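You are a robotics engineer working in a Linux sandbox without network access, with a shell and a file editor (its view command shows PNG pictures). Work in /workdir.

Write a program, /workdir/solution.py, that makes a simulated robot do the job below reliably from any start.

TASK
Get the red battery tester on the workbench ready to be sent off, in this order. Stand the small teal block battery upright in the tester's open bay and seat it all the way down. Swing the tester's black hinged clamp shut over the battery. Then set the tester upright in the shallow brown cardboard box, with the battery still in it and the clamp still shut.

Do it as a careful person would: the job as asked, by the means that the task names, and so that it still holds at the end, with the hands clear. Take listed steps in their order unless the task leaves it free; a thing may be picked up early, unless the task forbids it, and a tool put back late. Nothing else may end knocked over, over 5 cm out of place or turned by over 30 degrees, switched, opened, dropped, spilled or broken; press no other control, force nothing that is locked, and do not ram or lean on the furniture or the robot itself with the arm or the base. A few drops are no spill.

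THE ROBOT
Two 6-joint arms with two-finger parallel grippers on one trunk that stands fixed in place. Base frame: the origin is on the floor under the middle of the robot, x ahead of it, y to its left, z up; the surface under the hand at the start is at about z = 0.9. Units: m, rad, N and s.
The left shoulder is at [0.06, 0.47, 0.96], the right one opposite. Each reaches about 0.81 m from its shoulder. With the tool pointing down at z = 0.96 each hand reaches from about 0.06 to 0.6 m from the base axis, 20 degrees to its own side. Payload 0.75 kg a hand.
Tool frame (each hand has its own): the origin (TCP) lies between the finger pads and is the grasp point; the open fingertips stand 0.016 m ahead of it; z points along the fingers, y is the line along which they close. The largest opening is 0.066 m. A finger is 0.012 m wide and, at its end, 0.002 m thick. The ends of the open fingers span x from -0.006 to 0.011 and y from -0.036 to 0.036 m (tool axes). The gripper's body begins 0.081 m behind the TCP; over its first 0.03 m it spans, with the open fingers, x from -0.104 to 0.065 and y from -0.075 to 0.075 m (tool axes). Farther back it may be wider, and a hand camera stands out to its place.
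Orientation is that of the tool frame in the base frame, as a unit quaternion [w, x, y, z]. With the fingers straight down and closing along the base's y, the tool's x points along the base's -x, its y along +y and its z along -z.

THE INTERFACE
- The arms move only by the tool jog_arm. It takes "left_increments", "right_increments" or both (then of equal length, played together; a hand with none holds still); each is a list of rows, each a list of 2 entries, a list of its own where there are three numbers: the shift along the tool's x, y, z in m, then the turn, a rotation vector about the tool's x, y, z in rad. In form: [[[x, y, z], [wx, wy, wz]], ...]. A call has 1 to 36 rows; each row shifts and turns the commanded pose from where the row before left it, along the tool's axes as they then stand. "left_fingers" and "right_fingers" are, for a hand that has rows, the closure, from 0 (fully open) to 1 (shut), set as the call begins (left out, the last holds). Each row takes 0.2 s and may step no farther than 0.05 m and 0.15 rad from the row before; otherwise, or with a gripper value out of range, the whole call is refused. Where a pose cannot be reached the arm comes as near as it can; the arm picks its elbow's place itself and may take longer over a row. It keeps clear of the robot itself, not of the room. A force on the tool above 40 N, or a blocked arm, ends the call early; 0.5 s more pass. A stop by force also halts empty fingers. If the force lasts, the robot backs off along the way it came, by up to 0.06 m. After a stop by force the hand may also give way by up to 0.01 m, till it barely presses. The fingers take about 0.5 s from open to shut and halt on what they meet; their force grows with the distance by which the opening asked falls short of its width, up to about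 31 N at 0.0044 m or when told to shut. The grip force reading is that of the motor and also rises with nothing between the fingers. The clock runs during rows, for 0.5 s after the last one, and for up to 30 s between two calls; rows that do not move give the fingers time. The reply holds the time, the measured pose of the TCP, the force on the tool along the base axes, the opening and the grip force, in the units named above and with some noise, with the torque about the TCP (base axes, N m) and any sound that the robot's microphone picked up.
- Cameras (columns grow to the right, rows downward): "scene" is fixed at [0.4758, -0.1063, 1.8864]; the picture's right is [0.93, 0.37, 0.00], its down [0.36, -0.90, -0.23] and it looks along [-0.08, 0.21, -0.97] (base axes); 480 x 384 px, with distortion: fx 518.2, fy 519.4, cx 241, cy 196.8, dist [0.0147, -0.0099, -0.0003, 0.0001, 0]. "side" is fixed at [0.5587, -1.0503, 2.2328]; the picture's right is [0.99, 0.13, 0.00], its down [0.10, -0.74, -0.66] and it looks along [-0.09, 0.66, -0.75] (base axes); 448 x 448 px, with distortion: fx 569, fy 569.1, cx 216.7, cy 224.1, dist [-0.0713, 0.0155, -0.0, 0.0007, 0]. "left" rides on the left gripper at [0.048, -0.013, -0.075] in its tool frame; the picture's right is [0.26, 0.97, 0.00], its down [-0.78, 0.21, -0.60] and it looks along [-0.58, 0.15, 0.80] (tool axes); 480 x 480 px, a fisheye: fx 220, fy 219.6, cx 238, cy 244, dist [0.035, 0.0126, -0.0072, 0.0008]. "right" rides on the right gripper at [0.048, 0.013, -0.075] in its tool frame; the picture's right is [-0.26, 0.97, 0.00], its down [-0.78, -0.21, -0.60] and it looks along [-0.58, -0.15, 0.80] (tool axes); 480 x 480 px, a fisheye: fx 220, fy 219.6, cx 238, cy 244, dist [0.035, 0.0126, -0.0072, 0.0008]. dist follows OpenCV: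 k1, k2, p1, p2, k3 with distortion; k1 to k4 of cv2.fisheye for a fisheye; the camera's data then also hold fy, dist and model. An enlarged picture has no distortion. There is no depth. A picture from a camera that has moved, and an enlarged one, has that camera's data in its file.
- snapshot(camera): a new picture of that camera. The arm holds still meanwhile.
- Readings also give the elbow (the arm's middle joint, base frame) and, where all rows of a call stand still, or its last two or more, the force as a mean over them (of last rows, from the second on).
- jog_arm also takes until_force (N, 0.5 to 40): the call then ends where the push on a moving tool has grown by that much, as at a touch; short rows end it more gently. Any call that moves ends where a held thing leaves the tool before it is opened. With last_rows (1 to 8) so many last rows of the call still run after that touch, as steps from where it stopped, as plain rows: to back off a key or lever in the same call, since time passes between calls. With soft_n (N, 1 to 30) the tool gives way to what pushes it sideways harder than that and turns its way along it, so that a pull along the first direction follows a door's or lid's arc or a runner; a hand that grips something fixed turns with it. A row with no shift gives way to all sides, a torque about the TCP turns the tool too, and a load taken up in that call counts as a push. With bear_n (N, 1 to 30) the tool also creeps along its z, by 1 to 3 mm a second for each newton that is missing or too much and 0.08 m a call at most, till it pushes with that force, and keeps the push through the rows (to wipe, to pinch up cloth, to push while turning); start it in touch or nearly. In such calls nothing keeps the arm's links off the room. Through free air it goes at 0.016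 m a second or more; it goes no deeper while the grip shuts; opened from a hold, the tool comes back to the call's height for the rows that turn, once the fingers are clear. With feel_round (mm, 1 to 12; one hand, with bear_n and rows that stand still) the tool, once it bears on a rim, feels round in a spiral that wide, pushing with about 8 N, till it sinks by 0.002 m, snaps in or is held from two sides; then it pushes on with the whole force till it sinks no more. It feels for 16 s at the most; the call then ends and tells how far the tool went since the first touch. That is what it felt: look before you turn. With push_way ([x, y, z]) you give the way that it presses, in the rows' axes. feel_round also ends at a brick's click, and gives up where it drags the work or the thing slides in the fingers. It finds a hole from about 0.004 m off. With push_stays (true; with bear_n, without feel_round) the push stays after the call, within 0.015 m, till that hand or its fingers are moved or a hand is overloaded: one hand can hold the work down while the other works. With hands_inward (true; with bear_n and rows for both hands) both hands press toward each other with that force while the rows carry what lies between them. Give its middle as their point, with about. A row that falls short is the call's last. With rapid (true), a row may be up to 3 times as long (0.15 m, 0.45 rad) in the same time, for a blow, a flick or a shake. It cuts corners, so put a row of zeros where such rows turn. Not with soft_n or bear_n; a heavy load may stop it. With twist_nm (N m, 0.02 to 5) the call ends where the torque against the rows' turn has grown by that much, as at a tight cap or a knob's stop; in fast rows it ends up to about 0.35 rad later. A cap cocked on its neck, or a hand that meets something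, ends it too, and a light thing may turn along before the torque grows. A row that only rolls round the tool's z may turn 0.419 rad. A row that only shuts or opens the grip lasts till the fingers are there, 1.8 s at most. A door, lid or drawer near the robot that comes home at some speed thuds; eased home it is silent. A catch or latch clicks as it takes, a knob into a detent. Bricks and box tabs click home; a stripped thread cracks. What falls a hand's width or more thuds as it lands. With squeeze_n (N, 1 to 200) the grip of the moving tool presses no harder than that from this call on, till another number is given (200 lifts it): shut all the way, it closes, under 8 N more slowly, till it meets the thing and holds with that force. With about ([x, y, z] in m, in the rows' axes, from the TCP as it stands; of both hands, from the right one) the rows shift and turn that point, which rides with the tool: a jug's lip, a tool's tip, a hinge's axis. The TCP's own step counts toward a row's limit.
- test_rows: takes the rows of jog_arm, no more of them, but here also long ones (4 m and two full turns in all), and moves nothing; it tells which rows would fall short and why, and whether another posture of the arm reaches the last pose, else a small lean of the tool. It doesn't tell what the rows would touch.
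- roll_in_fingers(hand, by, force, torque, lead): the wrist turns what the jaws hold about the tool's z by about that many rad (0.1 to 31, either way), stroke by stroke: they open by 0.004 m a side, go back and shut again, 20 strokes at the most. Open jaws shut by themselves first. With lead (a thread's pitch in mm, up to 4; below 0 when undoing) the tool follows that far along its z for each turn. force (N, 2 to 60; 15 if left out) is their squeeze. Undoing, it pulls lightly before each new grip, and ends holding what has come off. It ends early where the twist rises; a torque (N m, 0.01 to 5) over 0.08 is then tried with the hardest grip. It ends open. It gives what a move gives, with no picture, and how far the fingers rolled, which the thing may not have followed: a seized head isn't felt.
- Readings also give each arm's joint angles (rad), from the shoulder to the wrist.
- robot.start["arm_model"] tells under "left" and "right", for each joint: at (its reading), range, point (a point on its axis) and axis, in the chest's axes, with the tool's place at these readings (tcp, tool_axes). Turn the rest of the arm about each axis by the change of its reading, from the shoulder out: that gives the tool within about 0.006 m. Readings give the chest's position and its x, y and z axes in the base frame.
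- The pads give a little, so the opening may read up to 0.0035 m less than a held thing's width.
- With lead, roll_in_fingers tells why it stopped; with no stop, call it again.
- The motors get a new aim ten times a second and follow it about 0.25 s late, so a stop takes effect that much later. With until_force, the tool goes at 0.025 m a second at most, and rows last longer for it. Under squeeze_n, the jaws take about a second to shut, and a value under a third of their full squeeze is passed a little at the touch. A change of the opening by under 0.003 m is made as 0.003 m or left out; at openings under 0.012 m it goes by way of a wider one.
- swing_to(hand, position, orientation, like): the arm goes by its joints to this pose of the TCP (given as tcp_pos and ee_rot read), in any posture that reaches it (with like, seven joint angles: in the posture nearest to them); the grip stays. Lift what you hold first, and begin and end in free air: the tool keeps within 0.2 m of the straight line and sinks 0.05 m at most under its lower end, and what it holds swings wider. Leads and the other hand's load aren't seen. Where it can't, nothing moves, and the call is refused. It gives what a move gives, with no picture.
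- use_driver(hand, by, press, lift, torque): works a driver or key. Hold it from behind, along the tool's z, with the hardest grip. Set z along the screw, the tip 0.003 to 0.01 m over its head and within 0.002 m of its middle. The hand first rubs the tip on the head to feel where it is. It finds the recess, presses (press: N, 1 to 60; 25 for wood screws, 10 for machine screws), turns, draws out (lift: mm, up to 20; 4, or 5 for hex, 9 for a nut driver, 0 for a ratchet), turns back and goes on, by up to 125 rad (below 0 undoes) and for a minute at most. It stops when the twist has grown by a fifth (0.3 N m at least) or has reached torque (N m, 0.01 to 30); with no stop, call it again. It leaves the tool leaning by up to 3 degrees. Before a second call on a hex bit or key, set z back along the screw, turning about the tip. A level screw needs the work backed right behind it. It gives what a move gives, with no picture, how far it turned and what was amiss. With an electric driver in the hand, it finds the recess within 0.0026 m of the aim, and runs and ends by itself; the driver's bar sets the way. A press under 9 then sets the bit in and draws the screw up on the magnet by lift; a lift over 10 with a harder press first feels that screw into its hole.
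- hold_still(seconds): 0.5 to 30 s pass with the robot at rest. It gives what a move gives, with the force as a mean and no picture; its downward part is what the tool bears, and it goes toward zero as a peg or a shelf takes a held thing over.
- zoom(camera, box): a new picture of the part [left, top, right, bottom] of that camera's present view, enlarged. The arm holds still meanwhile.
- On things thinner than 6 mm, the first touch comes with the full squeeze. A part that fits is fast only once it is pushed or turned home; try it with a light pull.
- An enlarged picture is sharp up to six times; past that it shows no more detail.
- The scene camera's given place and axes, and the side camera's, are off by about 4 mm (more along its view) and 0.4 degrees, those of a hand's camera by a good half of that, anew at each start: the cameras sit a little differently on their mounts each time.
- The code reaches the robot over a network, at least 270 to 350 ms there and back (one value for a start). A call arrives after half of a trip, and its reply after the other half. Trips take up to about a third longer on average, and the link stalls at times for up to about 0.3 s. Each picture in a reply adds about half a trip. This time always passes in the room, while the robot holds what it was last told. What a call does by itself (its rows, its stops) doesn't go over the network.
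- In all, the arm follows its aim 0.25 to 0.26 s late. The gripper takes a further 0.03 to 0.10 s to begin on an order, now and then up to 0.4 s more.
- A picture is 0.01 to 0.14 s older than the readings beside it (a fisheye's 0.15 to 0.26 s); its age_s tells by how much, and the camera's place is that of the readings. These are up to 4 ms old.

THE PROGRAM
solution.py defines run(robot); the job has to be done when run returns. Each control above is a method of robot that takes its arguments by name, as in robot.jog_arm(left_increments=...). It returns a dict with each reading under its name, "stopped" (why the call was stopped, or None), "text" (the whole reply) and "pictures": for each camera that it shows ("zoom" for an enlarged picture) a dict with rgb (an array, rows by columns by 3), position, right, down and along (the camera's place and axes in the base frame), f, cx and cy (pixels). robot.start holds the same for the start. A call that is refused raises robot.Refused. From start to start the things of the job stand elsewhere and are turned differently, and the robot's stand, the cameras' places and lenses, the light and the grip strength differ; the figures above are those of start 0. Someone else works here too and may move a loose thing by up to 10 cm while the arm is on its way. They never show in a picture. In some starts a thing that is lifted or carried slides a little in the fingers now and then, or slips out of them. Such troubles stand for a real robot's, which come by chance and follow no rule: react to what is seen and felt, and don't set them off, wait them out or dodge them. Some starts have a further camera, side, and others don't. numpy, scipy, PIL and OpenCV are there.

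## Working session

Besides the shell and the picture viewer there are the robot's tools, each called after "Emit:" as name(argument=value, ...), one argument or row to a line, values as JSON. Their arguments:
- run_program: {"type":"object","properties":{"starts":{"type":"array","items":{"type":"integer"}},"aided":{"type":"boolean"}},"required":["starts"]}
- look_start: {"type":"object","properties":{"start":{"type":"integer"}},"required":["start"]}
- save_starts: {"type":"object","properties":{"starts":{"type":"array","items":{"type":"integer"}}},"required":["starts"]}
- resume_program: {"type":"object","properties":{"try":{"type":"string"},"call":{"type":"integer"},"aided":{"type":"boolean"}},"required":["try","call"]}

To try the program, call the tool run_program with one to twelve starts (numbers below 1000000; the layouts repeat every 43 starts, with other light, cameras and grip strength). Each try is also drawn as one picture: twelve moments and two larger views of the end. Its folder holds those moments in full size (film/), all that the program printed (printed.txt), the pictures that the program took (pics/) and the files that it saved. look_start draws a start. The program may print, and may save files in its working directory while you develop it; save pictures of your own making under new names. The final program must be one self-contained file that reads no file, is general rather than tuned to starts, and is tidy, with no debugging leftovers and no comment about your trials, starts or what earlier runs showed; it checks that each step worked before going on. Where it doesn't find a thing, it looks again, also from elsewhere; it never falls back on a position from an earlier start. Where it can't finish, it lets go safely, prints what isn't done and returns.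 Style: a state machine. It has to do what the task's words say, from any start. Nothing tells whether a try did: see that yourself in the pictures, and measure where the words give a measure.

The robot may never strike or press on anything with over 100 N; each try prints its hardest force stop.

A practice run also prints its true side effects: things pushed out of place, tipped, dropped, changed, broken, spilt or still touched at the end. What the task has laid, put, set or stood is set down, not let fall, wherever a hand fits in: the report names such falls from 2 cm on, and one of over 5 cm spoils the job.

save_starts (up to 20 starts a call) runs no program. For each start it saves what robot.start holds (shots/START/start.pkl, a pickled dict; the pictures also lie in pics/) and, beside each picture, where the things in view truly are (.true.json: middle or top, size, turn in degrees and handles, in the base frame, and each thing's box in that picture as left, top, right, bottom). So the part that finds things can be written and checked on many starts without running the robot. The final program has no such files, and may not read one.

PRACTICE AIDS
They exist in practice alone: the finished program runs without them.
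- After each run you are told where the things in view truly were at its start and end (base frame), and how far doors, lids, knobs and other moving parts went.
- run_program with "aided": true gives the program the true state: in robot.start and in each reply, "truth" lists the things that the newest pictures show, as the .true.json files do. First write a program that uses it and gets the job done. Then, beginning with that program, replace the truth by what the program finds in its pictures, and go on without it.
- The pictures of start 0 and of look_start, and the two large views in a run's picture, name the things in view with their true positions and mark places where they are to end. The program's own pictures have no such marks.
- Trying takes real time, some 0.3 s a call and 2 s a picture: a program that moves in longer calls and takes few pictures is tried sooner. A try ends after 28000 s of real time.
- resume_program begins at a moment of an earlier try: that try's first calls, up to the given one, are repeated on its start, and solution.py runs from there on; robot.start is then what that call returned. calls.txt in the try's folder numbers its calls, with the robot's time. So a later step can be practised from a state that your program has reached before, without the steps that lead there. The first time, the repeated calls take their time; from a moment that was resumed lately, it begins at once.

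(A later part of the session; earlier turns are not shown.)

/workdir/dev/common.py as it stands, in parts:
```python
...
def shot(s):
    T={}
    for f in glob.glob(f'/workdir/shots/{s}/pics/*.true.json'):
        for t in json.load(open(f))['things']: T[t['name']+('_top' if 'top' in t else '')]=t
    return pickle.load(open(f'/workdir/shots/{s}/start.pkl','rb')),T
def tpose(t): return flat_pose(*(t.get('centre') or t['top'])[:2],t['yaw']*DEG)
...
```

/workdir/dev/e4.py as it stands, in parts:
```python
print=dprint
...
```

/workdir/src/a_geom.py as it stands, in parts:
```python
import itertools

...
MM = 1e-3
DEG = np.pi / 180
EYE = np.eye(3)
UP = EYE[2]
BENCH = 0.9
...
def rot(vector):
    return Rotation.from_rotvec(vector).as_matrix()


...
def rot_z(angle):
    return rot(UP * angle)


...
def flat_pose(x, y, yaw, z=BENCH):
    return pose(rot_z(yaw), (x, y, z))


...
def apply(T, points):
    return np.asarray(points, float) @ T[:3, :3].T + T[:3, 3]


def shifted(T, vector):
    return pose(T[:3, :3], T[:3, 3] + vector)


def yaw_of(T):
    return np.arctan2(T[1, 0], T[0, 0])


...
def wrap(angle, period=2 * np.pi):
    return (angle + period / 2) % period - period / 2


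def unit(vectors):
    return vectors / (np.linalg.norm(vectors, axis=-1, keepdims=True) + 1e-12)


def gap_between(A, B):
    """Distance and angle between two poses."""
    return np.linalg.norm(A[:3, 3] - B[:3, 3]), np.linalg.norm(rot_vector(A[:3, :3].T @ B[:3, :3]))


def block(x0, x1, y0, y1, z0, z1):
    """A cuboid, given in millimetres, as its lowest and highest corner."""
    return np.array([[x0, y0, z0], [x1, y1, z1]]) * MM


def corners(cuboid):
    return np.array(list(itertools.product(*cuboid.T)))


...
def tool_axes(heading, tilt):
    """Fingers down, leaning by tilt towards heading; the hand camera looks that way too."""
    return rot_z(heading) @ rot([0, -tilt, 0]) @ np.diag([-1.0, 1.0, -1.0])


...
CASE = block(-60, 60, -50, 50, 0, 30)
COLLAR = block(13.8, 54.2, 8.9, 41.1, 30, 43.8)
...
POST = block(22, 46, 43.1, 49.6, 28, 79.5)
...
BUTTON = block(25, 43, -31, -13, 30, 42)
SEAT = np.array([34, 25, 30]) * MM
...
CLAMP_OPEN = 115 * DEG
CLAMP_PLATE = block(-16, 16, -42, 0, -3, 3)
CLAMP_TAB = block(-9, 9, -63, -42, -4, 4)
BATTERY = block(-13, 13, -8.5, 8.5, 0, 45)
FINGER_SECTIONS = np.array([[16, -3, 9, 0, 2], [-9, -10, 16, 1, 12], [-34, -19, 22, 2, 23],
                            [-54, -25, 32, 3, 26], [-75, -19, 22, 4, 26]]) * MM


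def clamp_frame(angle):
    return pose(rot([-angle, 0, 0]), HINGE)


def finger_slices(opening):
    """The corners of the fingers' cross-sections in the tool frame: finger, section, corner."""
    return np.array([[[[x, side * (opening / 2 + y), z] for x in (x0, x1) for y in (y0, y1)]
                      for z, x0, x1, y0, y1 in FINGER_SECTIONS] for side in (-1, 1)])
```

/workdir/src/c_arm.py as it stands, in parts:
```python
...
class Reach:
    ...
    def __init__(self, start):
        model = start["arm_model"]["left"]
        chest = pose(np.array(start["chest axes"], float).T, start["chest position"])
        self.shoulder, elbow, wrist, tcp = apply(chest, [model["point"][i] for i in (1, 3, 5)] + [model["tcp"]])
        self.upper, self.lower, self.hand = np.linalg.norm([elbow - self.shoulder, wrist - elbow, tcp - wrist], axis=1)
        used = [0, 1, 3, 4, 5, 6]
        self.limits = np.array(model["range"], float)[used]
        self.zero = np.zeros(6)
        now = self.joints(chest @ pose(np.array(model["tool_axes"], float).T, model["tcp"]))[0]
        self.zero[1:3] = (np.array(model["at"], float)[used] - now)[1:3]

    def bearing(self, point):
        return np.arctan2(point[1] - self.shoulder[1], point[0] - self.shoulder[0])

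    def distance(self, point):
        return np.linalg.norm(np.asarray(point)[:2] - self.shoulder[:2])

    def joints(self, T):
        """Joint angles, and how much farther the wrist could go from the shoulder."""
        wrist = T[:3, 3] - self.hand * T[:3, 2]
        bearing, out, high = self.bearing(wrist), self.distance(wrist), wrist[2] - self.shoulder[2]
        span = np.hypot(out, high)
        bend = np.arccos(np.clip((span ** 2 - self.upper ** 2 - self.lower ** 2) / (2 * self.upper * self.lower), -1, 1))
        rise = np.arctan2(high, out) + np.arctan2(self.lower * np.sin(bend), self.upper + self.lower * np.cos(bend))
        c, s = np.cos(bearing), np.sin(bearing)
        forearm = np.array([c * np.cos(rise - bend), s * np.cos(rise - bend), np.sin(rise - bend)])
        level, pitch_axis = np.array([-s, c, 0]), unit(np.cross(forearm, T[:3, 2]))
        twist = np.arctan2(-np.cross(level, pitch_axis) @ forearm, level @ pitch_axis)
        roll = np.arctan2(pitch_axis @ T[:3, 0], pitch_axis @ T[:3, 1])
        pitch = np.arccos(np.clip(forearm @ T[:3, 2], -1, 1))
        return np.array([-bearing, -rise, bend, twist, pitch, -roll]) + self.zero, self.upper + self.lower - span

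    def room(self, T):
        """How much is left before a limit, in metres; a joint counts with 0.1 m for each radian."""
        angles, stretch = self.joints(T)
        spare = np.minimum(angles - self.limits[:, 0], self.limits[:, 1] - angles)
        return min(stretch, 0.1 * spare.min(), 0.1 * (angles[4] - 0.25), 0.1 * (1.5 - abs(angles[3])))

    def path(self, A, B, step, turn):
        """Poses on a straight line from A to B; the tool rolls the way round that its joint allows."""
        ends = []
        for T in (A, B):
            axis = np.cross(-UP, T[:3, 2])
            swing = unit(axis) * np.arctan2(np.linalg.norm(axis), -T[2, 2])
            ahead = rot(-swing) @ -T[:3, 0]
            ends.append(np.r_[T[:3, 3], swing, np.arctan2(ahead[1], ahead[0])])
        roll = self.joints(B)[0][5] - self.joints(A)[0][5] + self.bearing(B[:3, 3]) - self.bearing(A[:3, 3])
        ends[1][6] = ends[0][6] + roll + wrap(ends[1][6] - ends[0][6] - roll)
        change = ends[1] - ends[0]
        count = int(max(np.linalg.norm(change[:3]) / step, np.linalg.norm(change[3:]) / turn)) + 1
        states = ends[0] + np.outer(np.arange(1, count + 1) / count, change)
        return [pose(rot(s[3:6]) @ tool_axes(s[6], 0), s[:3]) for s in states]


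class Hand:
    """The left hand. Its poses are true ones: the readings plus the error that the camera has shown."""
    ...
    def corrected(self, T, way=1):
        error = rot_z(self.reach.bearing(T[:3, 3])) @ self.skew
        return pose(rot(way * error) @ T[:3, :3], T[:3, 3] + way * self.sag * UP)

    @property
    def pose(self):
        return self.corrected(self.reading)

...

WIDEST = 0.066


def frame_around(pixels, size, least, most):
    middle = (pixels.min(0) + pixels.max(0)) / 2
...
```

```bash
cd /workdir; sed -e 's/ attery.* cl / cl /' runs/008_start*/dbg.txt | cut -c1-250
```

```text
  . 2.1 p [0.3415 0.1812 1.1017] lag [-2.7  2.7  1.7] F [-9.9, 10.9, -6.7] op 0.066 0.1  tester [0.407, 0.114, 0.939] 9.0 0 cl 115.0  
sight 0.93 286 [0.4094 0.1077 0.9   ] 10.2 skew [-0.4743  1.7561  0.    ] sag 2.2
sight 0.94 288 [0.409  0.1089 0.9   ] 10.4 skew [-0.4242  1.6654  0.    ] sag 2.6
  . 6.0 p [0.4223 0.2294 1.0858] lag [ 0.8 -0.2 -4.1] F [10.6, -3.5, 5.3] op 0.004 0.1  tester [0.407, 0.114, 0.939] 9.0 0 cl 115.0  
  . 7.0 p [0.4232 0.2294 1.0856] lag [ 2.3 -0.4 -7.6] F [13.7, -4.4, 4.2] op 0.004 0.0  tester [0.407, 0.114, 0.939] 9.0 0 cl 115.0  
  . 8.1 p [0.4228 0.229  1.0864] lag [  3.2  -1.  -10.2] F [14.8, -6.8, 5.2] op 0.004 0.0  tester [0.407, 0.114, 0.939] 9.0 0 cl 115.0  
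  . 9.2 p [0.422  0.2296 1.0891] lag [  3.4  -0.9 -10.3] F [11.7, -4.9, 0.6] op 0.004 0.0  tester [0.407, 0.114, 0.939] 9.0 0 cl 115.0  
sight 0.91 255 [0.4114 0.1083 0.9   ] 10.7 skew [-0.6028  0.8156  0.    ] sag 3.1
  . 11.3 p [0.424  0.226  1.0397] lag [-0.1  1.7  6.8] F [1.4, 0.9, 5.3] op 0.004 0.1  tester [0.407, 0.114, 0.939] 9.0 0 cl 115.0  
  . 12.4 p [0.4246 0.2245 1.033 ] lag [0.3 1.6 5.6] F [-1.9, 0.9, 5.4] op 0.004 0.1  tester [0.407, 0.114, 0.939] 9.0 0 cl 115.0  
  . 14.8 p [0.4273 0.2032 1.0384] lag [-0.6  2.3  1.6] F [-13.0, 6.0, -5.0] op 0.004 0.0  tester [0.407, 0.114, 0.939] 9.0 0 cl 112.0  
  . 16.7 p [0.431  0.1901 1.0483] lag [-0.1  1.7  1.2] F [-13.4, 7.5, -5.4] op 0.004 0.1  tester [0.407, 0.114, 0.939] 9.0 0 cl 95.3  
  . 18.4 p [0.4308 0.1785 1.0525] lag [-2.3  2.6  2. ] F [-13.0, 7.7, -4.5] op 0.004 0.1  tester [0.407, 0.114, 0.939] 9.0 0 cl 82.6  
  . 20.3 p [0.435  0.1649 1.0503] lag [-2.8  3.2  1.2] F [-12.4, 7.3, -3.6] op 0.004 0.1  tester [0.407, 0.114, 0.939] 9.0 0 cl 65.9  
  . 23.1 p [0.4389 0.151  1.0463] lag [-1.8  2.6  0.6] F [-12.6, 9.1, -4.2] op 0.004 0.0  tester [0.407, 0.114, 0.939] 9.0 0 cl -0.0  ['heard: click']
  . 24.8 p [0.4403 0.1401 1.0399] lag [-1.5  2.3  0.8] F [-12.9, 9.5, -4.5] op 0.004 0.0  tester [0.407, 0.114, 0.939] 9.0 0 cl -0.0  
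  . 26.5 p [0.4424 0.1309 1.0323] lag [-0.8  1.9  3.4] F [-6.3, 4.8, 0.8] op 0.004 0.1  tester [0.407, 0.114, 0.939] 9.0 0 cl -0.0  
  . 28.3 p [0.4438 0.1236 1.0183] lag [0.1 0.3 4.1] F [-0.7, 0.0, 3.9] op 0.004 0.0  tester [0.407, 0.114, 0.939] 9.0 0 cl -0.0  
  . 29.8 p [0.4449 0.1233 1.0113] lag [1.6 0.8 6.5] F [-0.2, 1.4, 6.4] op 0.004 0.0  tester [0.407, 0.114, 0.939] 9.0 0 cl -0.0  
  . 31.3 p [0.446  0.1215 1.0107] lag [ 4.2  0.1 14.6] F [10.2, -2.5, 17.5] op 0.004 0.1  tester [0.408, 0.112, 0.939] 9.0 0 cl -0.0  
  . 33.0 p [0.4385 0.1213 1.025 ] lag [-1.   0.3 -5.2] F [-10.0, 7.0, -5.2] op 0.004 0.0  tester [0.405, 0.113, 0.939] 9.0 0 cl -0.0  
  . 35.0 p [0.4387 0.1217 1.027 ] lag [-0.8  0.7 -3.2] F [-10.3, 7.6, -5.2] op 0.0656 0.0  tester [0.405, 0.113, 0.939] 9.0 0 cl -0.0  
sight 0.69 210 [0.4026 0.1058 0.9   ] 11.2 skew [-1.1594  1.548   0.    ] sag 0.7
  . 2.2 p [0.3547 0.1938 1.1035] lag [-1.7  2.2  3.5] F [0.9, 0.3, 6.2] op 0.066 0.1  tester [0.422, 0.13, 0.939] 82.0 0 cl 115.0  
sight 0.88 252 [0.4214 0.1279 0.9   ] 82.9 skew [1.1376 3.5438 0.    ] sag -1.5
sight 0.85 242 [0.4214 0.1279 0.9   ] 82.9 skew [1.1345 3.5865 0.    ] sag -1.9
  . 6.2 p [0.3122 0.1733 1.0839] lag [ 2.3 -2.7 -6. ] F [8.1, -14.0, 5.9] op 0.0036 0.0  tester [0.422, 0.13, 0.939] 82.0 0 cl 115.0  
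  . 7.5 p [0.3097 0.1744 1.0879] lag [ 1.7 -3.8 -6.7] F [5.9, -11.3, 3.2] op 0.0036 0.1  tester [0.422, 0.13, 0.939] 82.0 0 cl 115.0  
sight 0.91 254 [0.4135 0.1221 0.9   ] 81.1 skew [1.9852 3.6334 0.    ] sag -2.0
  . 10.1 p [0.3083 0.1745 1.038 ] lag [-0.2  1.9  5.1] F [-0.1, -1.2, 7.2] op 0.0036 0.0  tester [0.422, 0.13, 0.939] 82.0 0 cl 115.0  
  . 11.2 p [0.3091 0.1731 1.033 ] lag [0.5 1.9 4.2] F [-1.9, 2.0, 3.7] op 0.0036 0.0  tester [0.422, 0.13, 0.939] 82.0 0 cl 115.0  
  . 13.3 p [0.3269 0.1685 1.038 ] lag [-3.   1.2 -0.3] F [-8.2, 11.8, -6.0] op 0.0036 0.0  tester [0.422, 0.13, 0.939] 82.0 0 cl 115.0  
  . 15.2 p [0.3436 0.1669 1.0483] lag [-1.7  0.7 -0.8] F [-8.7, 11.4, -6.9] op 0.0036 0.1  tester [0.422, 0.13, 0.939] 82.0 0 cl 98.8  
  . 16.9 p [0.3541 0.1667 1.0526] lag [-2.9  2.1  0.1] F [-8.0, 12.6, -6.5] op 0.0036 0.1  tester [0.422, 0.13, 0.939] 82.0 0 cl 87.4  
  . 18.6 p [0.3674 0.1633 1.0513] lag [-4.3  2.1  0.3] F [-9.3, 11.4, -4.8] op 0.0036 0.1  tester [0.422, 0.13, 0.939] 82.0 0 cl 72.9  
  . 21.3 p [0.3827 0.1625 1.0458] lag [-3.2  3.4 -0.9] F [-9.8, 11.4, -4.3] op 0.0036 0.0  tester [0.422, 0.13, 0.939] 82.0 0 cl -0.0  ['heard: click']
  . 23.0 p [0.3929 0.1592 1.0405] lag [-3.1  3.1 -0.1] F [-10.7, 12.0, -4.7] op 0.0036 0.1  tester [0.422, 0.13, 0.939] 82.0 0 cl -0.0  
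  . 24.7 p [0.4032 0.1569 1.0313] lag [-1.9  1.9  1.4] F [-8.1, 6.8, -1.8] op 0.0036 0.1  tester [0.422, 0.13, 0.939] 82.0 0 cl -0.0  
  . 26.4 p [0.4092 0.1544 1.0235] lag [-0.8 -0.8  7.2] F [0.4, -2.5, 8.5] op 0.0036 0.0  tester [0.422, 0.13, 0.939] 82.0 0 cl -0.0  
  . 28.1 p [0.4104 0.156  1.0093] lag [-0.9 -1.5  7.6] F [-0.1, -3.2, 8.3] op 0.0036 0.1  tester [0.422, 0.13, 0.939] 82.0 0 cl -0.0  
  . 29.5 p [0.4121 0.1556 1.0089] lag [ 0.1 -2.6 13.9] F [-1.2, -3.3, 13.3] op 0.0036 0.1  tester [0.423, 0.13, 0.939] 82.0 0 cl -0.0  
  . 31.1 p [0.411  0.1594 1.0231] lag [-1.1  0.3 -7.9] F [-4.7, 5.3, -7.9] op 0.0036 0.1  tester [0.423, 0.131, 0.939] 82.0 0 cl -0.0  
  . 33.2 p [0.412  0.1613 1.0238] lag [-0.1  2.2 -7.2] F [-3.7, 4.1, -4.3] op 0.0655 0.0  tester [0.423, 0.131, 0.939] 82.0 0 cl -0.0  
sight 0.7 211 [0.4147 0.1236 0.9   ] 81.8 skew [1.8852 3.548  0.    ] sag -3.3
```

```bash
cd /workdir; python3 - <<'E'
s=open('src/c_arm.py').read()
a=s.index('    def bearing(self');b=s.index('    def path(self')
s=s[:a]+'''    def bearing(self, point):
        return np.arctan2(point[..., 1] - self.shoulder[1], point[..., 0] - self.shoulder[0])

    def distance(self, point):
        return np.linalg.norm(point[..., :2] - self.shoulder[:2], axis=-1)

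    def joints(self, T):
        """Joint angles for one or many poses, and how much farther the wrist could go from the shoulder."""
        x, y, z, tcp = np.moveaxis(T[..., :3, :], -1, 0)
        wrist = tcp - self.hand * z
        bearing, out, high = self.bearing(wrist), self.distance(wrist), wrist[..., 2] - self.shoulder[2]
        span, a, b = np.hypot(out, high), self.upper, self.lower
        bend = np.arccos(np.clip((span ** 2 - a ** 2 - b ** 2) / (2 * a * b), -1, 1))
        rise = np.arctan2(high, out) + np.arctan2(b * np.sin(bend), a + b * np.cos(bend))
        c, s = np.cos(bearing), np.sin(bearing)
        forearm = np.stack([c * np.cos(rise - bend), s * np.cos(rise - bend), np.sin(rise - bend)], -1)
        level, axis = np.stack([-s, c, 0 * c], -1), unit(np.cross(forearm, z))
        twist = np.arctan2(dot(np.cross(axis, level), forearm), dot(level, axis))
        pitch = np.arccos(np.clip(dot(forearm, z), -1, 1))
        roll = np.arctan2(-dot(axis, x), dot(axis, y))
        return np.stack([-bearing, -rise, bend, twist, pitch, roll], -1) + self.zero, a + b - span

    def room(self, T):
        """How much is left before a limit, in metres; a joint counts with 0.15 m for each radian."""
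        angles, stretch = self.joints(T)
        spare = np.minimum(angles - self.limits[:, 0], self.limits[:, 1] - angles)
        return np.minimum(stretch, 0.15 * spare.min(-1))

'''+s[b:]
s=s.replace("""        self.zero = np.zeros(6)
""","""        self.limits[3] = np.clip(self.limits[3], -1.6, 1.6)
        self.limits[4, 0] = 0.25
        self.zero = np.zeros(6)
""")
s=s.replace("""        error = rot_z(self.reach.bearing(T[:3, 3])) @ self.skew
        return pose(rot(way * error) @ T[:3, :3], T[:3, 3] + way * self.sag * UP)
""","""        \"\"\"True poses from read ones, or the other way round.\"\"\"
        out = np.array(T, float).reshape(-1, 4, 4)
        error = rot(np.outer(self.reach.bearing(out[:, :3, 3]), UP)) @ self.skew
        out[:, :3, :3] = rot(way * error) @ out[:, :3, :3]
        out[:, 2, 3] += way * self.sag
        return out.reshape(np.shape(T))

    def room(self, T):
        return self.reach.room(self.corrected(T, -1))
""")
open('src/c_arm.py','w').write(s)
s=open('src/a_geom.py').read()
s=s.replace("def gap_between","""def dot(a, b):
    return (a * b).sum(-1)


def gap_between""")
s=s.replace("BATTERY = block(-13, 13, -8.5, 8.5, 0, 45)\n","BATTERY = block(-13, 13, -8.5, 8.5, 0, 45)\nBOX = block(-210, 210, -140, 140, 0, 60)\nBOX_WALL, BOX_FLOOR = 3 * MM, 4 * MM\nWIDEST = 66 * MM\nTIP = np.array([3, 0, 16]) * MM\n")
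open('src/a_geom.py','w').write(s)
s=open('src/c_arm.py').read().replace("WIDEST = 0.066\n\n\n","");open('src/c_arm.py','w').write(s)
E
cat > src/d_plan.py <<'E'

# ---------------------------------------------------------------- keeping clear

def skin(cuboid, spacing):
    """Points spread over a cuboid's surface."""
    axes = [np.linspace(low, high, int((high - low) / spacing) + 2) for low, high in cuboid.T]
    points = np.stack(np.meshgrid(*axes), -1).reshape(-1, 3)
    return points[(np.isclose(points, cuboid[0]) | np.isclose(points, cuboid[1])).any(1)]


GRIPPER_BODY = np.vstack([skin(block(-22, 24, -76, 76, -103, -75), 14 * MM),
                          skin(block(-40, 32, -40, 40, -135, -86), 20 * MM),
                          skin(block(24, 65, -27, 1, -94, -71), 12 * MM),
                          skin(block(-114, -50, -24, 24, -142, -95), 16 * MM),
                          skin(block(-33, 33, -33, 33, -230, -135), 30 * MM)])
BATTERY_SKIN = skin(BATTERY, 12 * MM)
TESTER_SKIN = np.vstack([skin(CASE, 16 * MM), corners(POST)])


@functools.lru_cache(maxsize=None)
def gripper_points(opening):
    slices = finger_slices(opening)
    slices = np.concatenate([slices, (slices[:, :, :2] + slices[:, :, 2:]) / 2], 2)
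    between = [slices[:, :-1] * (1 - share) + slices[:, 1:] * share for share in (0, 1 / 3, 2 / 3)]
    return np.vstack([np.reshape(between, (-1, 3)), GRIPPER_BODY])


def clearance(points, solids):
    """The least distance of the points from the solids, each a pose with a cuboid; negative inside."""
    least = 0.1
    for T, cuboid in solids:
        beyond = abs((points - T[:3, 3]) @ T[:3, :3] - cuboid.mean(0)) - (cuboid[1] - cuboid[0]) / 2
        deepest = beyond.max(1)
        near = deepest < least + 1e-9
        if near.any():
            gaps = np.linalg.norm(np.maximum(beyond[near], 0), axis=1) + np.minimum(deepest[near], 0)
            least = min(least, gaps.min())
    return least


def tester_solids(T, clamp):
    hinged = [] if clamp is None else [(T @ clamp_frame(clamp), part) for part in (CLAMP_PLATE, CLAMP_TAB)]
    return [(T, part) for part in (CASE, COLLAR, POST, BUTTON)] + hinged


def box_solids(T):
    walls = []
    for axis, side in itertools.product((0, 1), (0, 1)):
        wall = BOX.copy()
        wall[1 - side, axis] = BOX[side, axis] + BOX_WALL * (1 - 2 * side)
        walls.append((T, wall))
    return walls


def reach_cost(room):
    return np.where(room < 6 * MM, np.inf, (np.maximum(28 * MM - room, 0) / (10 * MM)) ** 2)


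def gap_cost(gap):
    return np.inf if gap < 6 * MM else (max(22 * MM - gap, 0) / (9 * MM)) ** 2


# ---------------------------------------------------------------- ways to do each step

def tip_at(point, heading, tilt, tip=TIP):
    """The tool's pose with its fingertips at the point."""
    axes = tool_axes(heading, tilt)
    return pose(axes, point - axes @ tip)


def backed(T, distance):
    return shifted(T, -distance * T[:3, 2])


class Way:
    """One way to do a step: the tool's poses in the frame of the thing it works on, and how it is liked."""

    def __init__(self, poses, opening, cost, width=0.0, grip=None):
        self.poses, self.opening, self.cost, self.width, self.grip = np.array(poses), opening, cost, width, grip

    def gap(self, frame, solids):
        points = gripper_points(self.opening)
        return clearance(np.vstack([apply(T, points) for T in frame @ self.poses]), solids)


def tester_grips(clamp):
    """Grips across the bay's collar, or across the post; the tool's last pose is the grip."""
    ways = []
    for tilt in np.arange(0, 56, 5) * DEG:
        low = 33.5 * MM + 6 * MM * np.sin(tilt)
        choices = [((34 * MM, 20 * MM, low), 90, 40.4, 58, 0.0), ((34 * MM, 23 * MM, low), -90, 40.4, 58, 0.2),
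                   ((33 * MM, 29 * MM, low), 0, 40.7, 56, 0.8), ((34 * MM, 29 * MM, low), 180, 40.7, 56, 1.0)]
        if clamp:
            choices.append(((34 * MM, 42 * MM, 54 * MM), -90, 24, 46, 1.5))
        for point, heading, width, opening, cost in choices:
            grip = tip_at(np.array(point), heading * DEG, tilt)
            way = Way([backed(grip, 0.05), backed(grip, 0.025), grip], opening * MM,
                      cost + (tilt / (45 * DEG)) ** 2, width * MM, grip)
            if way.gap(np.eye(4), [(np.eye(4), BUTTON)] + tester_solids(np.eye(4), clamp)[4:]) > 7 * MM:
                ways.append(way)
    return ways


def battery_grip(heading, tilt, depth, lying=False):
    """A grip in the battery's frame; a heading along its y takes it by the narrow faces."""
    point = np.array([0, 0, BATTERY[1, 2] - depth]) + rot_z(heading)[:, 0] * 2 * MM * np.sin(tilt)
    grip = tip_at(point, heading, tilt)
    width = 2 * abs(grip[:3, 1]) @ BATTERY[1]
    return Way([backed(grip, 0.05), backed(grip, 0.025), grip], round(width + 24 * MM, 3), 0, width, grip)


def insertions():
    """Ways to bring the battery over the bay and down into it; grip is in the battery's frame."""
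    ways = []
    for heading, tilts, depth, cost in ((90, range(15, 51, 5), 18, 0.0), (0, range(30, 51, 5), 13, 1.0),
                                        (180, range(30, 51, 5), 13, 1.5)):
        for tilt in np.array(tilts) * DEG:
            hold = battery_grip(heading * DEG, tilt, depth * MM)
            seated = shifted(hold.grip, SEAT)
            above = shifted(seated, 0.028 * UP)
            poses = [shifted(above, rot_z(heading * DEG) @ [-0.03, 0, 0.006]), above, seated, backed(seated, 0.04)]
            way = Way(poses, round(hold.width + 8 * MM, 3), cost + ((tilt - 20 * DEG) / (30 * DEG)) ** 2,
                      hold.width, hold.grip)
            way.hold = heading * DEG, tilt, depth * MM
            ways.append(way)
    return ways


def clamp_pushes():
    """Ways to lay the inside of one open finger behind the clamp and draw it along its arc."""
    ways = []
    for side, skew, tilt in itertools.product((1, -1), (-40, -20, 0, 20, 40), (15, 30, 45, 60)):
        heading = np.arctan2(np.sin(skew * DEG), side * np.cos(skew * DEG))
        axes = tool_axes(heading, tilt * DEG)
        pad = TIP + [0, side * WIDEST / 2, -12 * MM]
        lead = 4 * MM + 9 * MM * abs(np.tan(skew * DEG))
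        spots = [apply(clamp_frame(angle * DEG), [0, -50 * MM, 0]) + [0, lead + extra * MM, 0]
                 for angle, extra in ((115, 20), (115, 0), (100, 0), (85, 0), (70, 0), (55, 0), (42, 0))]
        poses = [pose(axes, spot - axes @ pad) for spot in spots]
        way = Way([backed(poses[0], 0.05)] + poses, WIDEST, (skew / 35) ** 2 + ((tilt - 40) / 40) ** 2)
        entry = Way(way.poses[:2], WIDEST, 0)
        if (entry.gap(np.eye(4), tester_solids(np.eye(4), CLAMP_OPEN)) > 5 * MM
                and way.gap(np.eye(4), tester_solids(np.eye(4), 0.0)) > 8 * MM):
            ways.append(way)
    return ways


class Scene:
    """What is known of the things on the bench."""

    def __init__(self):
        self.tester = self.battery = self.box = None
        self.clamp, self.loaded = CLAMP_OPEN, False
        self.others = []

    def solids(self, *leave_out):
        solids = list(self.others) + [(pose(EYE, (0.6, 0, BENCH)), block(-400, 400, -900, 900, -100, 0))]
        if self.box is not None:
            solids += box_solids(self.box)
        if self.tester is not None and "tester" not in leave_out:
            solids += tester_solids(self.tester, self.clamp)
            solids += [(self.tester, BATTERY + SEAT)] * self.loaded
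        if self.battery is not None and not self.loaded and "battery" not in leave_out:
            solids.append((self.battery, BATTERY))
        return solids


class Planner:
    """Chooses among the ways by what the arm reaches and what stands about."""

    def __init__(self, hand, scene):
        self.hand, self.scene = hand, scene
        self.insertions, self.pushes = insertions(), clamp_pushes()
        self.lifts, self.drags = tester_grips(0.0), tester_grips(CLAMP_OPEN)

    def reach_costs(self, ways, frames):
        """For each frame and way, its cost without regard to what stands about."""
        poses = np.reshape(frames, (-1, 1, 1, 4, 4)) @ np.array([way.poses for way in ways])
        return reach_cost(self.hand.room(poses).min(-1)) + [way.cost for way in ways]

    def best(self, ways, frame, solids, extra=0.0):
        """The cheapest way that keeps clear, with its cost."""
        costs = self.reach_costs(ways, frame)[0] + extra
        choice, least = None, np.inf
        for index in np.argsort(costs):
            if costs[index] >= least:
                break
            cost = costs[index] + gap_cost(ways[index].gap(frame, solids))
            if cost < least:
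                choice, least = ways[index], cost
        return choice, least

    def battery_pick(self, insertion, battery):
        heading, tilt, depth = insertion.hold
        ways = [battery_grip(heading + turn, tilt, depth) for turn in (0, np.pi)]
        return self.best(ways, battery, self.scene.solids("battery"))

    def resting_place(self, way):
        """The best place in the box for the tester when it is held in this way, with its cost."""
        box = self.scene.box
        inner = BOX[1, :2] - BOX_WALL
        spots, costs = [], []
        for yaw in np.arange(0, 360, 10) * DEG:
            extent = abs(rot_z(yaw)[:2, :2]) @ CASE[1, :2]
            for margins in itertools.product((0.014, 0.022, 0.035, 0.055), repeat=2):
                for signs in itertools.product((-1, 1), repeat=2):
                    spots.append(box @ flat_pose(*(signs * (inner - extent - margins)), yaw, BOX_FLOOR))
                    costs.append(sum((max(0.035 - margin, 0) / 0.015) ** 2 for margin in margins))
        spots = np.array(spots)
        raised = np.array([way.grip, shifted(way.grip, CARRY * UP)])
        costs = costs + reach_cost(self.hand.room(spots[:, None] @ raised).min(-1))
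        choice, least, solids = None, np.inf, box_solids(box) + self.scene.others
        for index in np.argsort(costs)[:150]:
            if costs[index] >= least:
                break
            cost = costs[index] + gap_cost(way.gap(spots[index], solids))
            if cost < least:
                choice, least = spots[index], cost
        return choice, least


CARRY = 0.074
E
sed -i 's/^import itertools/import functools\nimport itertools/' src/a_geom.py
cat > dev/p1.py <<'E'
from common import *
class FakeRobot:
    def __init__(s,st): s.start=st
def setup(s):
    st,T=shot(s);H=Hand(FakeRobot(st));S=Scene();S.tester=tpose(T['battery tester']);S.battery=tpose(T['block battery']);S.box=tpose(T['ornament box_top'])
    b=T.get('pool water tester read button');px,py=(b['centre'][0]+.063,b['centre'][1]) if b else (.6,.4)
    S.others=[(flat_pose(px,py,0),block(-90,90,-50,50,0,48)),(flat_pose(px,py,0),block(0,80,-35,35,0,82)),(flat_pose(px+.08,py-.12,0),block(-15,15,-15,15,0,62))]
    return H,S
def nm(w):
    if w is None:return '--'
    T=w.poses[-1];return f"h{np.arctan2(-T[1,0],-T[0,0])/DEG:.0f}t{np.arccos(-T[2,2])/DEG:.0f}"
if __name__=='__main__':
  P=None
  for s in range(43):
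    H,S=setup(s);t0=time.time()
    if P is None:
        P=Planner(H,S)
        for k in('pushes','lifts','drags'):print(k,[nm(w) for w in getattr(P,k)])
        print('ins',[(nm(w),round(w.gap(np.eye(4),tester_solids(np.eye(4),CLAMP_OPEN))*1e3,1)) for w in P.insertions])
    P.hand,P.scene=H,S
    bay=apply(S.tester,SEAT);al=wrap(yaw_of(S.tester)+np.pi/2-H.reach.bearing(bay))/DEG
    pk=np.array([P.battery_pick(w,S.battery)[1] for w in P.insertions])
    i0,c0=P.best(P.insertions,S.tester,S.solids('tester','battery'))
    i,ci=P.best(P.insertions,S.tester,S.solids('tester','battery'),pk)
    p,cp=P.best(P.pushes,S.tester,S.solids('tester','battery'))
    pl=np.array([P.resting_place(w)[1] for w in P.lifts])
    l,cl=P.best(P.lifts,S.tester,S.solids('tester','battery'),pl)
    d,cd=P.best(P.drags,S.tester,S.solids('tester'))
    print(f"{s} d{H.reach.distance(bay):.2f} a{al:.0f} ins {c0:.1f} {nm(i)} {ci:.1f} push {nm(p)} {cp:.1f} lift {nm(l)} {cl:.1f} (place {nm(P.lifts[pl.argmin()])} {pl.min():.1f}) drag {nm(d)} {cd:.1f} {time.time()-t0:.1f}s")
E
python3 dev/p1.py
```

```text
pushes ['h-40t15', 'h-40t30', 'h-40t45', 'h-40t60', 'h-20t15', 'h-20t30', 'h-20t45', 'h-20t60', 'h-0t15', 'h-0t30', 'h-0t45', 'h-0t60', 'h20t15', 'h20t30', 'h20t45', 'h20t60', 'h40t15', 'h40t30', 'h40t45', 'h40t60', 'h-140t15', 'h-140t30', 'h-140t45', 'h-140t60', 'h-160t15', 'h-160t30', 'h-160t45', 'h-160t60', 'h180t15', 'h180t30', 'h180t45', 'h180t60', 'h160t15', 'h160t30', 'h160t45', 'h160t60', 'h140t15', 'h140t30', 'h140t45', 'h140t60']
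lifts ['h90t0', 'h-90t0', 'h90t5', 'h-90t5', 'h90t10', 'h-90t10', 'h90t15', 'h-90t15', 'h90t20', 'h-90t20', 'h90t25', 'h-90t25', 'h90t30', 'h-90t30', 'h90t35', 'h-90t35', 'h90t40', 'h-90t40', 'h90t45', 'h-90t45', 'h90t50', 'h-90t50', 'h-0t50', 'h180t50', 'h90t55', 'h-90t55', 'h-0t55', 'h180t55']
drags ['h90t10', 'h90t15', 'h90t20', 'h90t25', 'h90t30', 'h90t35', 'h90t40', 'h90t45', 'h90t50', 'h-0t50', 'h-90t50', 'h90t55', 'h-0t55', 'h180t55', 'h-90t55']
ins [('h90t15', np.float64(11.6)), ('h90t20', np.float64(11.1)), ('h90t25', np.float64(10.7)), ('h90t30', np.float64(10.2)), ('h90t35', np.float64(9.8)), ('h90t40', np.float64(9.3)), ('h90t45', np.float64(9.0)), ('h90t50', np.float64(8.6)), ('h-0t30', np.float64(-3.1)), ('h-0t35', np.float64(-3.1)), ('h-0t40', np.float64(-2.6)), ('h-0t45', np.float64(-1.6)), ('h-0t50', np.float64(-0.8)), ('h180t30', np.float64(-3.1)), ('h180t35', np.float64(-3.1)), ('h180t40', np.float64(-2.6)), ('h180t45', np.float64(-1.6)), ('h180t50', np.float64(-0.8))]
0 d0.62 a95 ins 1.1 h-0t30 1.1 push h-0t45 0.0 lift -- inf (place h-90t35 0.0) drag -- inf 1.5s
1 d0.61 a152 ins 2.1 h-0t50 2.1 push h-20t45 0.5 lift h-90t50 1.4 (place h-90t50 0.0) drag h-0t50 2.0 1.3s
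2 d0.60 a132 ins 1.1 h-0t45 3.8 push h-0t45 0.0 lift h-90t30 0.7 (place h-90t35 0.0) drag h-90t50 3.0 1.4s
3 d0.58 a38 ins 0.0 h90t20 0.0 push h-0t60 0.2 lift h90t20 0.4 (place h-90t20 0.0) drag h90t15 0.1 1.2s
4 d0.49 a-42 ins 0.0 h90t30 0.8 push h180t45 0.0 lift h90t35 0.6 (place h-90t35 0.0) drag h90t10 0.0 1.5s
5 d0.50 a140 ins 1.1 h-0t30 1.1 push h-0t45 0.0 lift h-90t30 0.7 (place h-90t35 0.0) drag h90t10 0.7 1.4s
6 d0.46 a-146 ins 0.1 h90t15 0.1 push h180t45 0.0 lift h-90t30 0.7 (place h-90t35 0.0) drag h90t10 0.0 1.4s
7 d0.59 a113 ins 1.1 h-0t30 1.1 push h-0t45 0.0 lift h-0t50 2.0 (place h-90t35 0.0) drag h-0t50 2.0 1.4s
8 d0.64 a34 ins 0.4 h90t40 0.4 push h20t60 1.2 lift h90t35 2.1 (place h-90t35 0.0) drag h90t30 1.6 1.4s
9 d0.67 a6 ins 0.4 h90t40 0.4 push -- inf lift h90t45 5.9 (place h-90t55 1.8) drag h90t35 0.6 1.7s
10 d0.58 a21 ins 0.0 h90t20 0.0 push h20t60 0.6 lift h90t30 0.4 (place h90t30 0.0) drag h90t15 0.1 1.3s
11 d0.59 a-69 ins 0.7 h90t45 0.7 push h180t45 0.0 lift h90t40 0.8 (place h-90t35 0.0) drag h90t40 0.8 1.4s
12 d0.61 a-100 ins 1.6 h180t30 1.6 push h180t45 0.0 lift h180t50 6.4 (place h-90t30 0.0) drag -- inf 1.4s
13 d0.66 a134 ins 2.1 h-0t50 2.1 push h-20t60 0.6 lift h-0t50 2.0 (place h-90t35 0.0) drag h-0t50 2.0 1.4s
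14 d0.58 a131 ins 1.1 h-0t30 1.1 push h-0t45 0.0 lift h-90t20 0.4 (place h-90t5 0.0) drag h-0t50 2.0 1.1s
15 d0.66 a111 ins 1.4 h-0t35 2.2 push h-0t45 0.2 lift h-0t50 2.0 (place h-90t35 0.0) drag h-0t50 2.0 1.4s
16 d0.49 a180 ins 1.1 h-0t30 1.1 push h-0t45 0.1 lift h-90t30 0.7 (place h-90t35 0.0) drag h-0t50 2.0 1.4s
17 d0.51 a19 ins 0.0 h90t20 0.0 push h-0t60 0.2 lift h90t35 0.6 (place h-90t35 0.0) drag h90t10 0.0 1.4s
18 d0.60 a29 ins 0.0 h90t25 0.0 push h20t60 0.6 lift h90t35 0.6 (place h-90t35 0.0) drag h90t20 0.2 1.4s
19 d0.61 a126 ins 1.1 h-0t30 1.1 push h-0t45 0.0 lift h-90t30 1.2 (place h90t0 0.0) drag h-0t50 2.0 1.1s
20 d0.54 a-94 ins 1.6 h180t30 1.6 push h180t45 0.0 lift h-90t40 6.6 (place h-90t55 1.5) drag h90t10 4.0 1.7s
21 d0.49 a-75 ins 0.0 h90t20 0.0 push h180t45 0.0 lift h90t35 0.6 (place h-90t35 0.0) drag h90t10 0.0 1.5s
22 d0.53 a57 ins 0.0 h90t20 0.0 push h-0t45 0.0 lift h90t35 0.6 (place h-90t35 0.0) drag h90t10 0.0 1.4s
23 d0.46 a-53 ins 0.0 h90t20 0.0 push h180t45 0.0 lift h90t35 0.6 (place h-90t35 0.0) drag h90t10 0.0 1.4s
24 d0.54 a-149 ins 1.6 h180t30 1.7 push h180t45 0.0 lift h-90t40 1.0 (place h-90t40 0.0) drag h-90t50 2.8 1.5s
25 d0.61 a-93 ins 1.6 h180t30 1.6 push h180t45 0.0 lift -- inf (place h-90t30 0.0) drag -- inf 1.4s
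26 d0.50 a-109 ins 0.2 h90t15 0.2 push h180t45 0.0 lift h-90t55 3.2 (place h-90t55 1.5) drag h90t10 0.0 1.9s
27 d0.45 a-58 ins 0.0 h180t30 1.6 push h180t45 0.0 lift h90t25 0.3 (place h-90t20 0.0) drag h90t10 0.0 1.3s
28 d0.68 a104 ins 1.6 h-0t40 1.6 push h-0t60 0.3 lift h-0t55 3.9 (place h90t55 0.6) drag h-0t50 2.0 1.7s
29 d0.57 a126 ins 1.1 h-0t40 1.8 push h-0t45 0.0 lift h-90t50 8.9 (place h180t55 3.7) drag h-0t50 2.0 1.8s
30 d0.47 a-142 ins 1.6 h180t30 1.6 push h180t45 0.0 lift h-90t50 1.4 (place h-90t50 0.0) drag h90t10 0.0 1.5s
31 d0.65 a-33 ins 0.4 h90t40 0.4 push h140t60 1.6 lift h90t35 0.6 (place h-90t30 0.0) drag h90t35 0.6 1.4s
32 d0.58 a120 ins 1.1 h-0t30 1.1 push h-0t45 0.0 lift h-90t25 0.5 (place h-90t20 0.0) drag h-0t50 2.0 1.3s
33 d0.61 a114 ins 1.1 h-0t30 1.1 push h-0t45 0.0 lift h-0t50 2.0 (place h-90t20 0.0) drag h-0t50 2.0 1.5s
34 d0.58 a14 ins 0.0 h90t20 0.0 push h20t60 0.6 lift h90t15 0.1 (place h-90t10 0.0) drag h90t15 0.1 1.2s
35 d0.54 a107 ins 1.1 -- inf push h-0t45 0.0 lift h-90t55 3.2 (place h-90t55 1.5) drag h-90t50 2.7 1.6s
36 d0.47 a-33 ins 0.0 h90t20 0.0 push h180t45 0.0 lift h90t25 0.3 (place h-90t20 0.0) drag h90t10 0.0 1.2s
37 d0.61 a-30 ins 0.0 h90t25 0.0 push h160t60 0.6 lift h90t35 0.6 (place h-90t35 0.0) drag h90t20 0.2 1.4s
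38 d0.63 a-13 ins 0.1 h90t30 0.1 push h140t60 2.0 lift h90t45 4.9 (place h-90t55 1.5) drag h90t25 0.3 1.6s
39 d0.64 a75 ins 1.2 h-0t35 1.2 push h-0t45 0.0 lift h-0t50 2.9 (place h-90t50 0.0) drag h-0t50 2.0 1.5s
40 d0.58 a-156 ins 1.9 h180t40 1.9 push h-160t45 0.3 lift h-90t15 0.3 (place h90t0 0.0) drag h-90t50 2.7 1.1s
41 d0.51 a-37 ins 0.0 h90t20 0.0 push h180t45 0.0 lift h90t45 1.0 (place h90t50 0.0) drag h90t10 0.0 1.4s
42 d0.54 a-152 ins 1.6 h180t30 1.6 push h180t45 0.0 lift h-90t55 3.2 (place h-90t55 1.5) drag h180t55 2.5 1.6s
```

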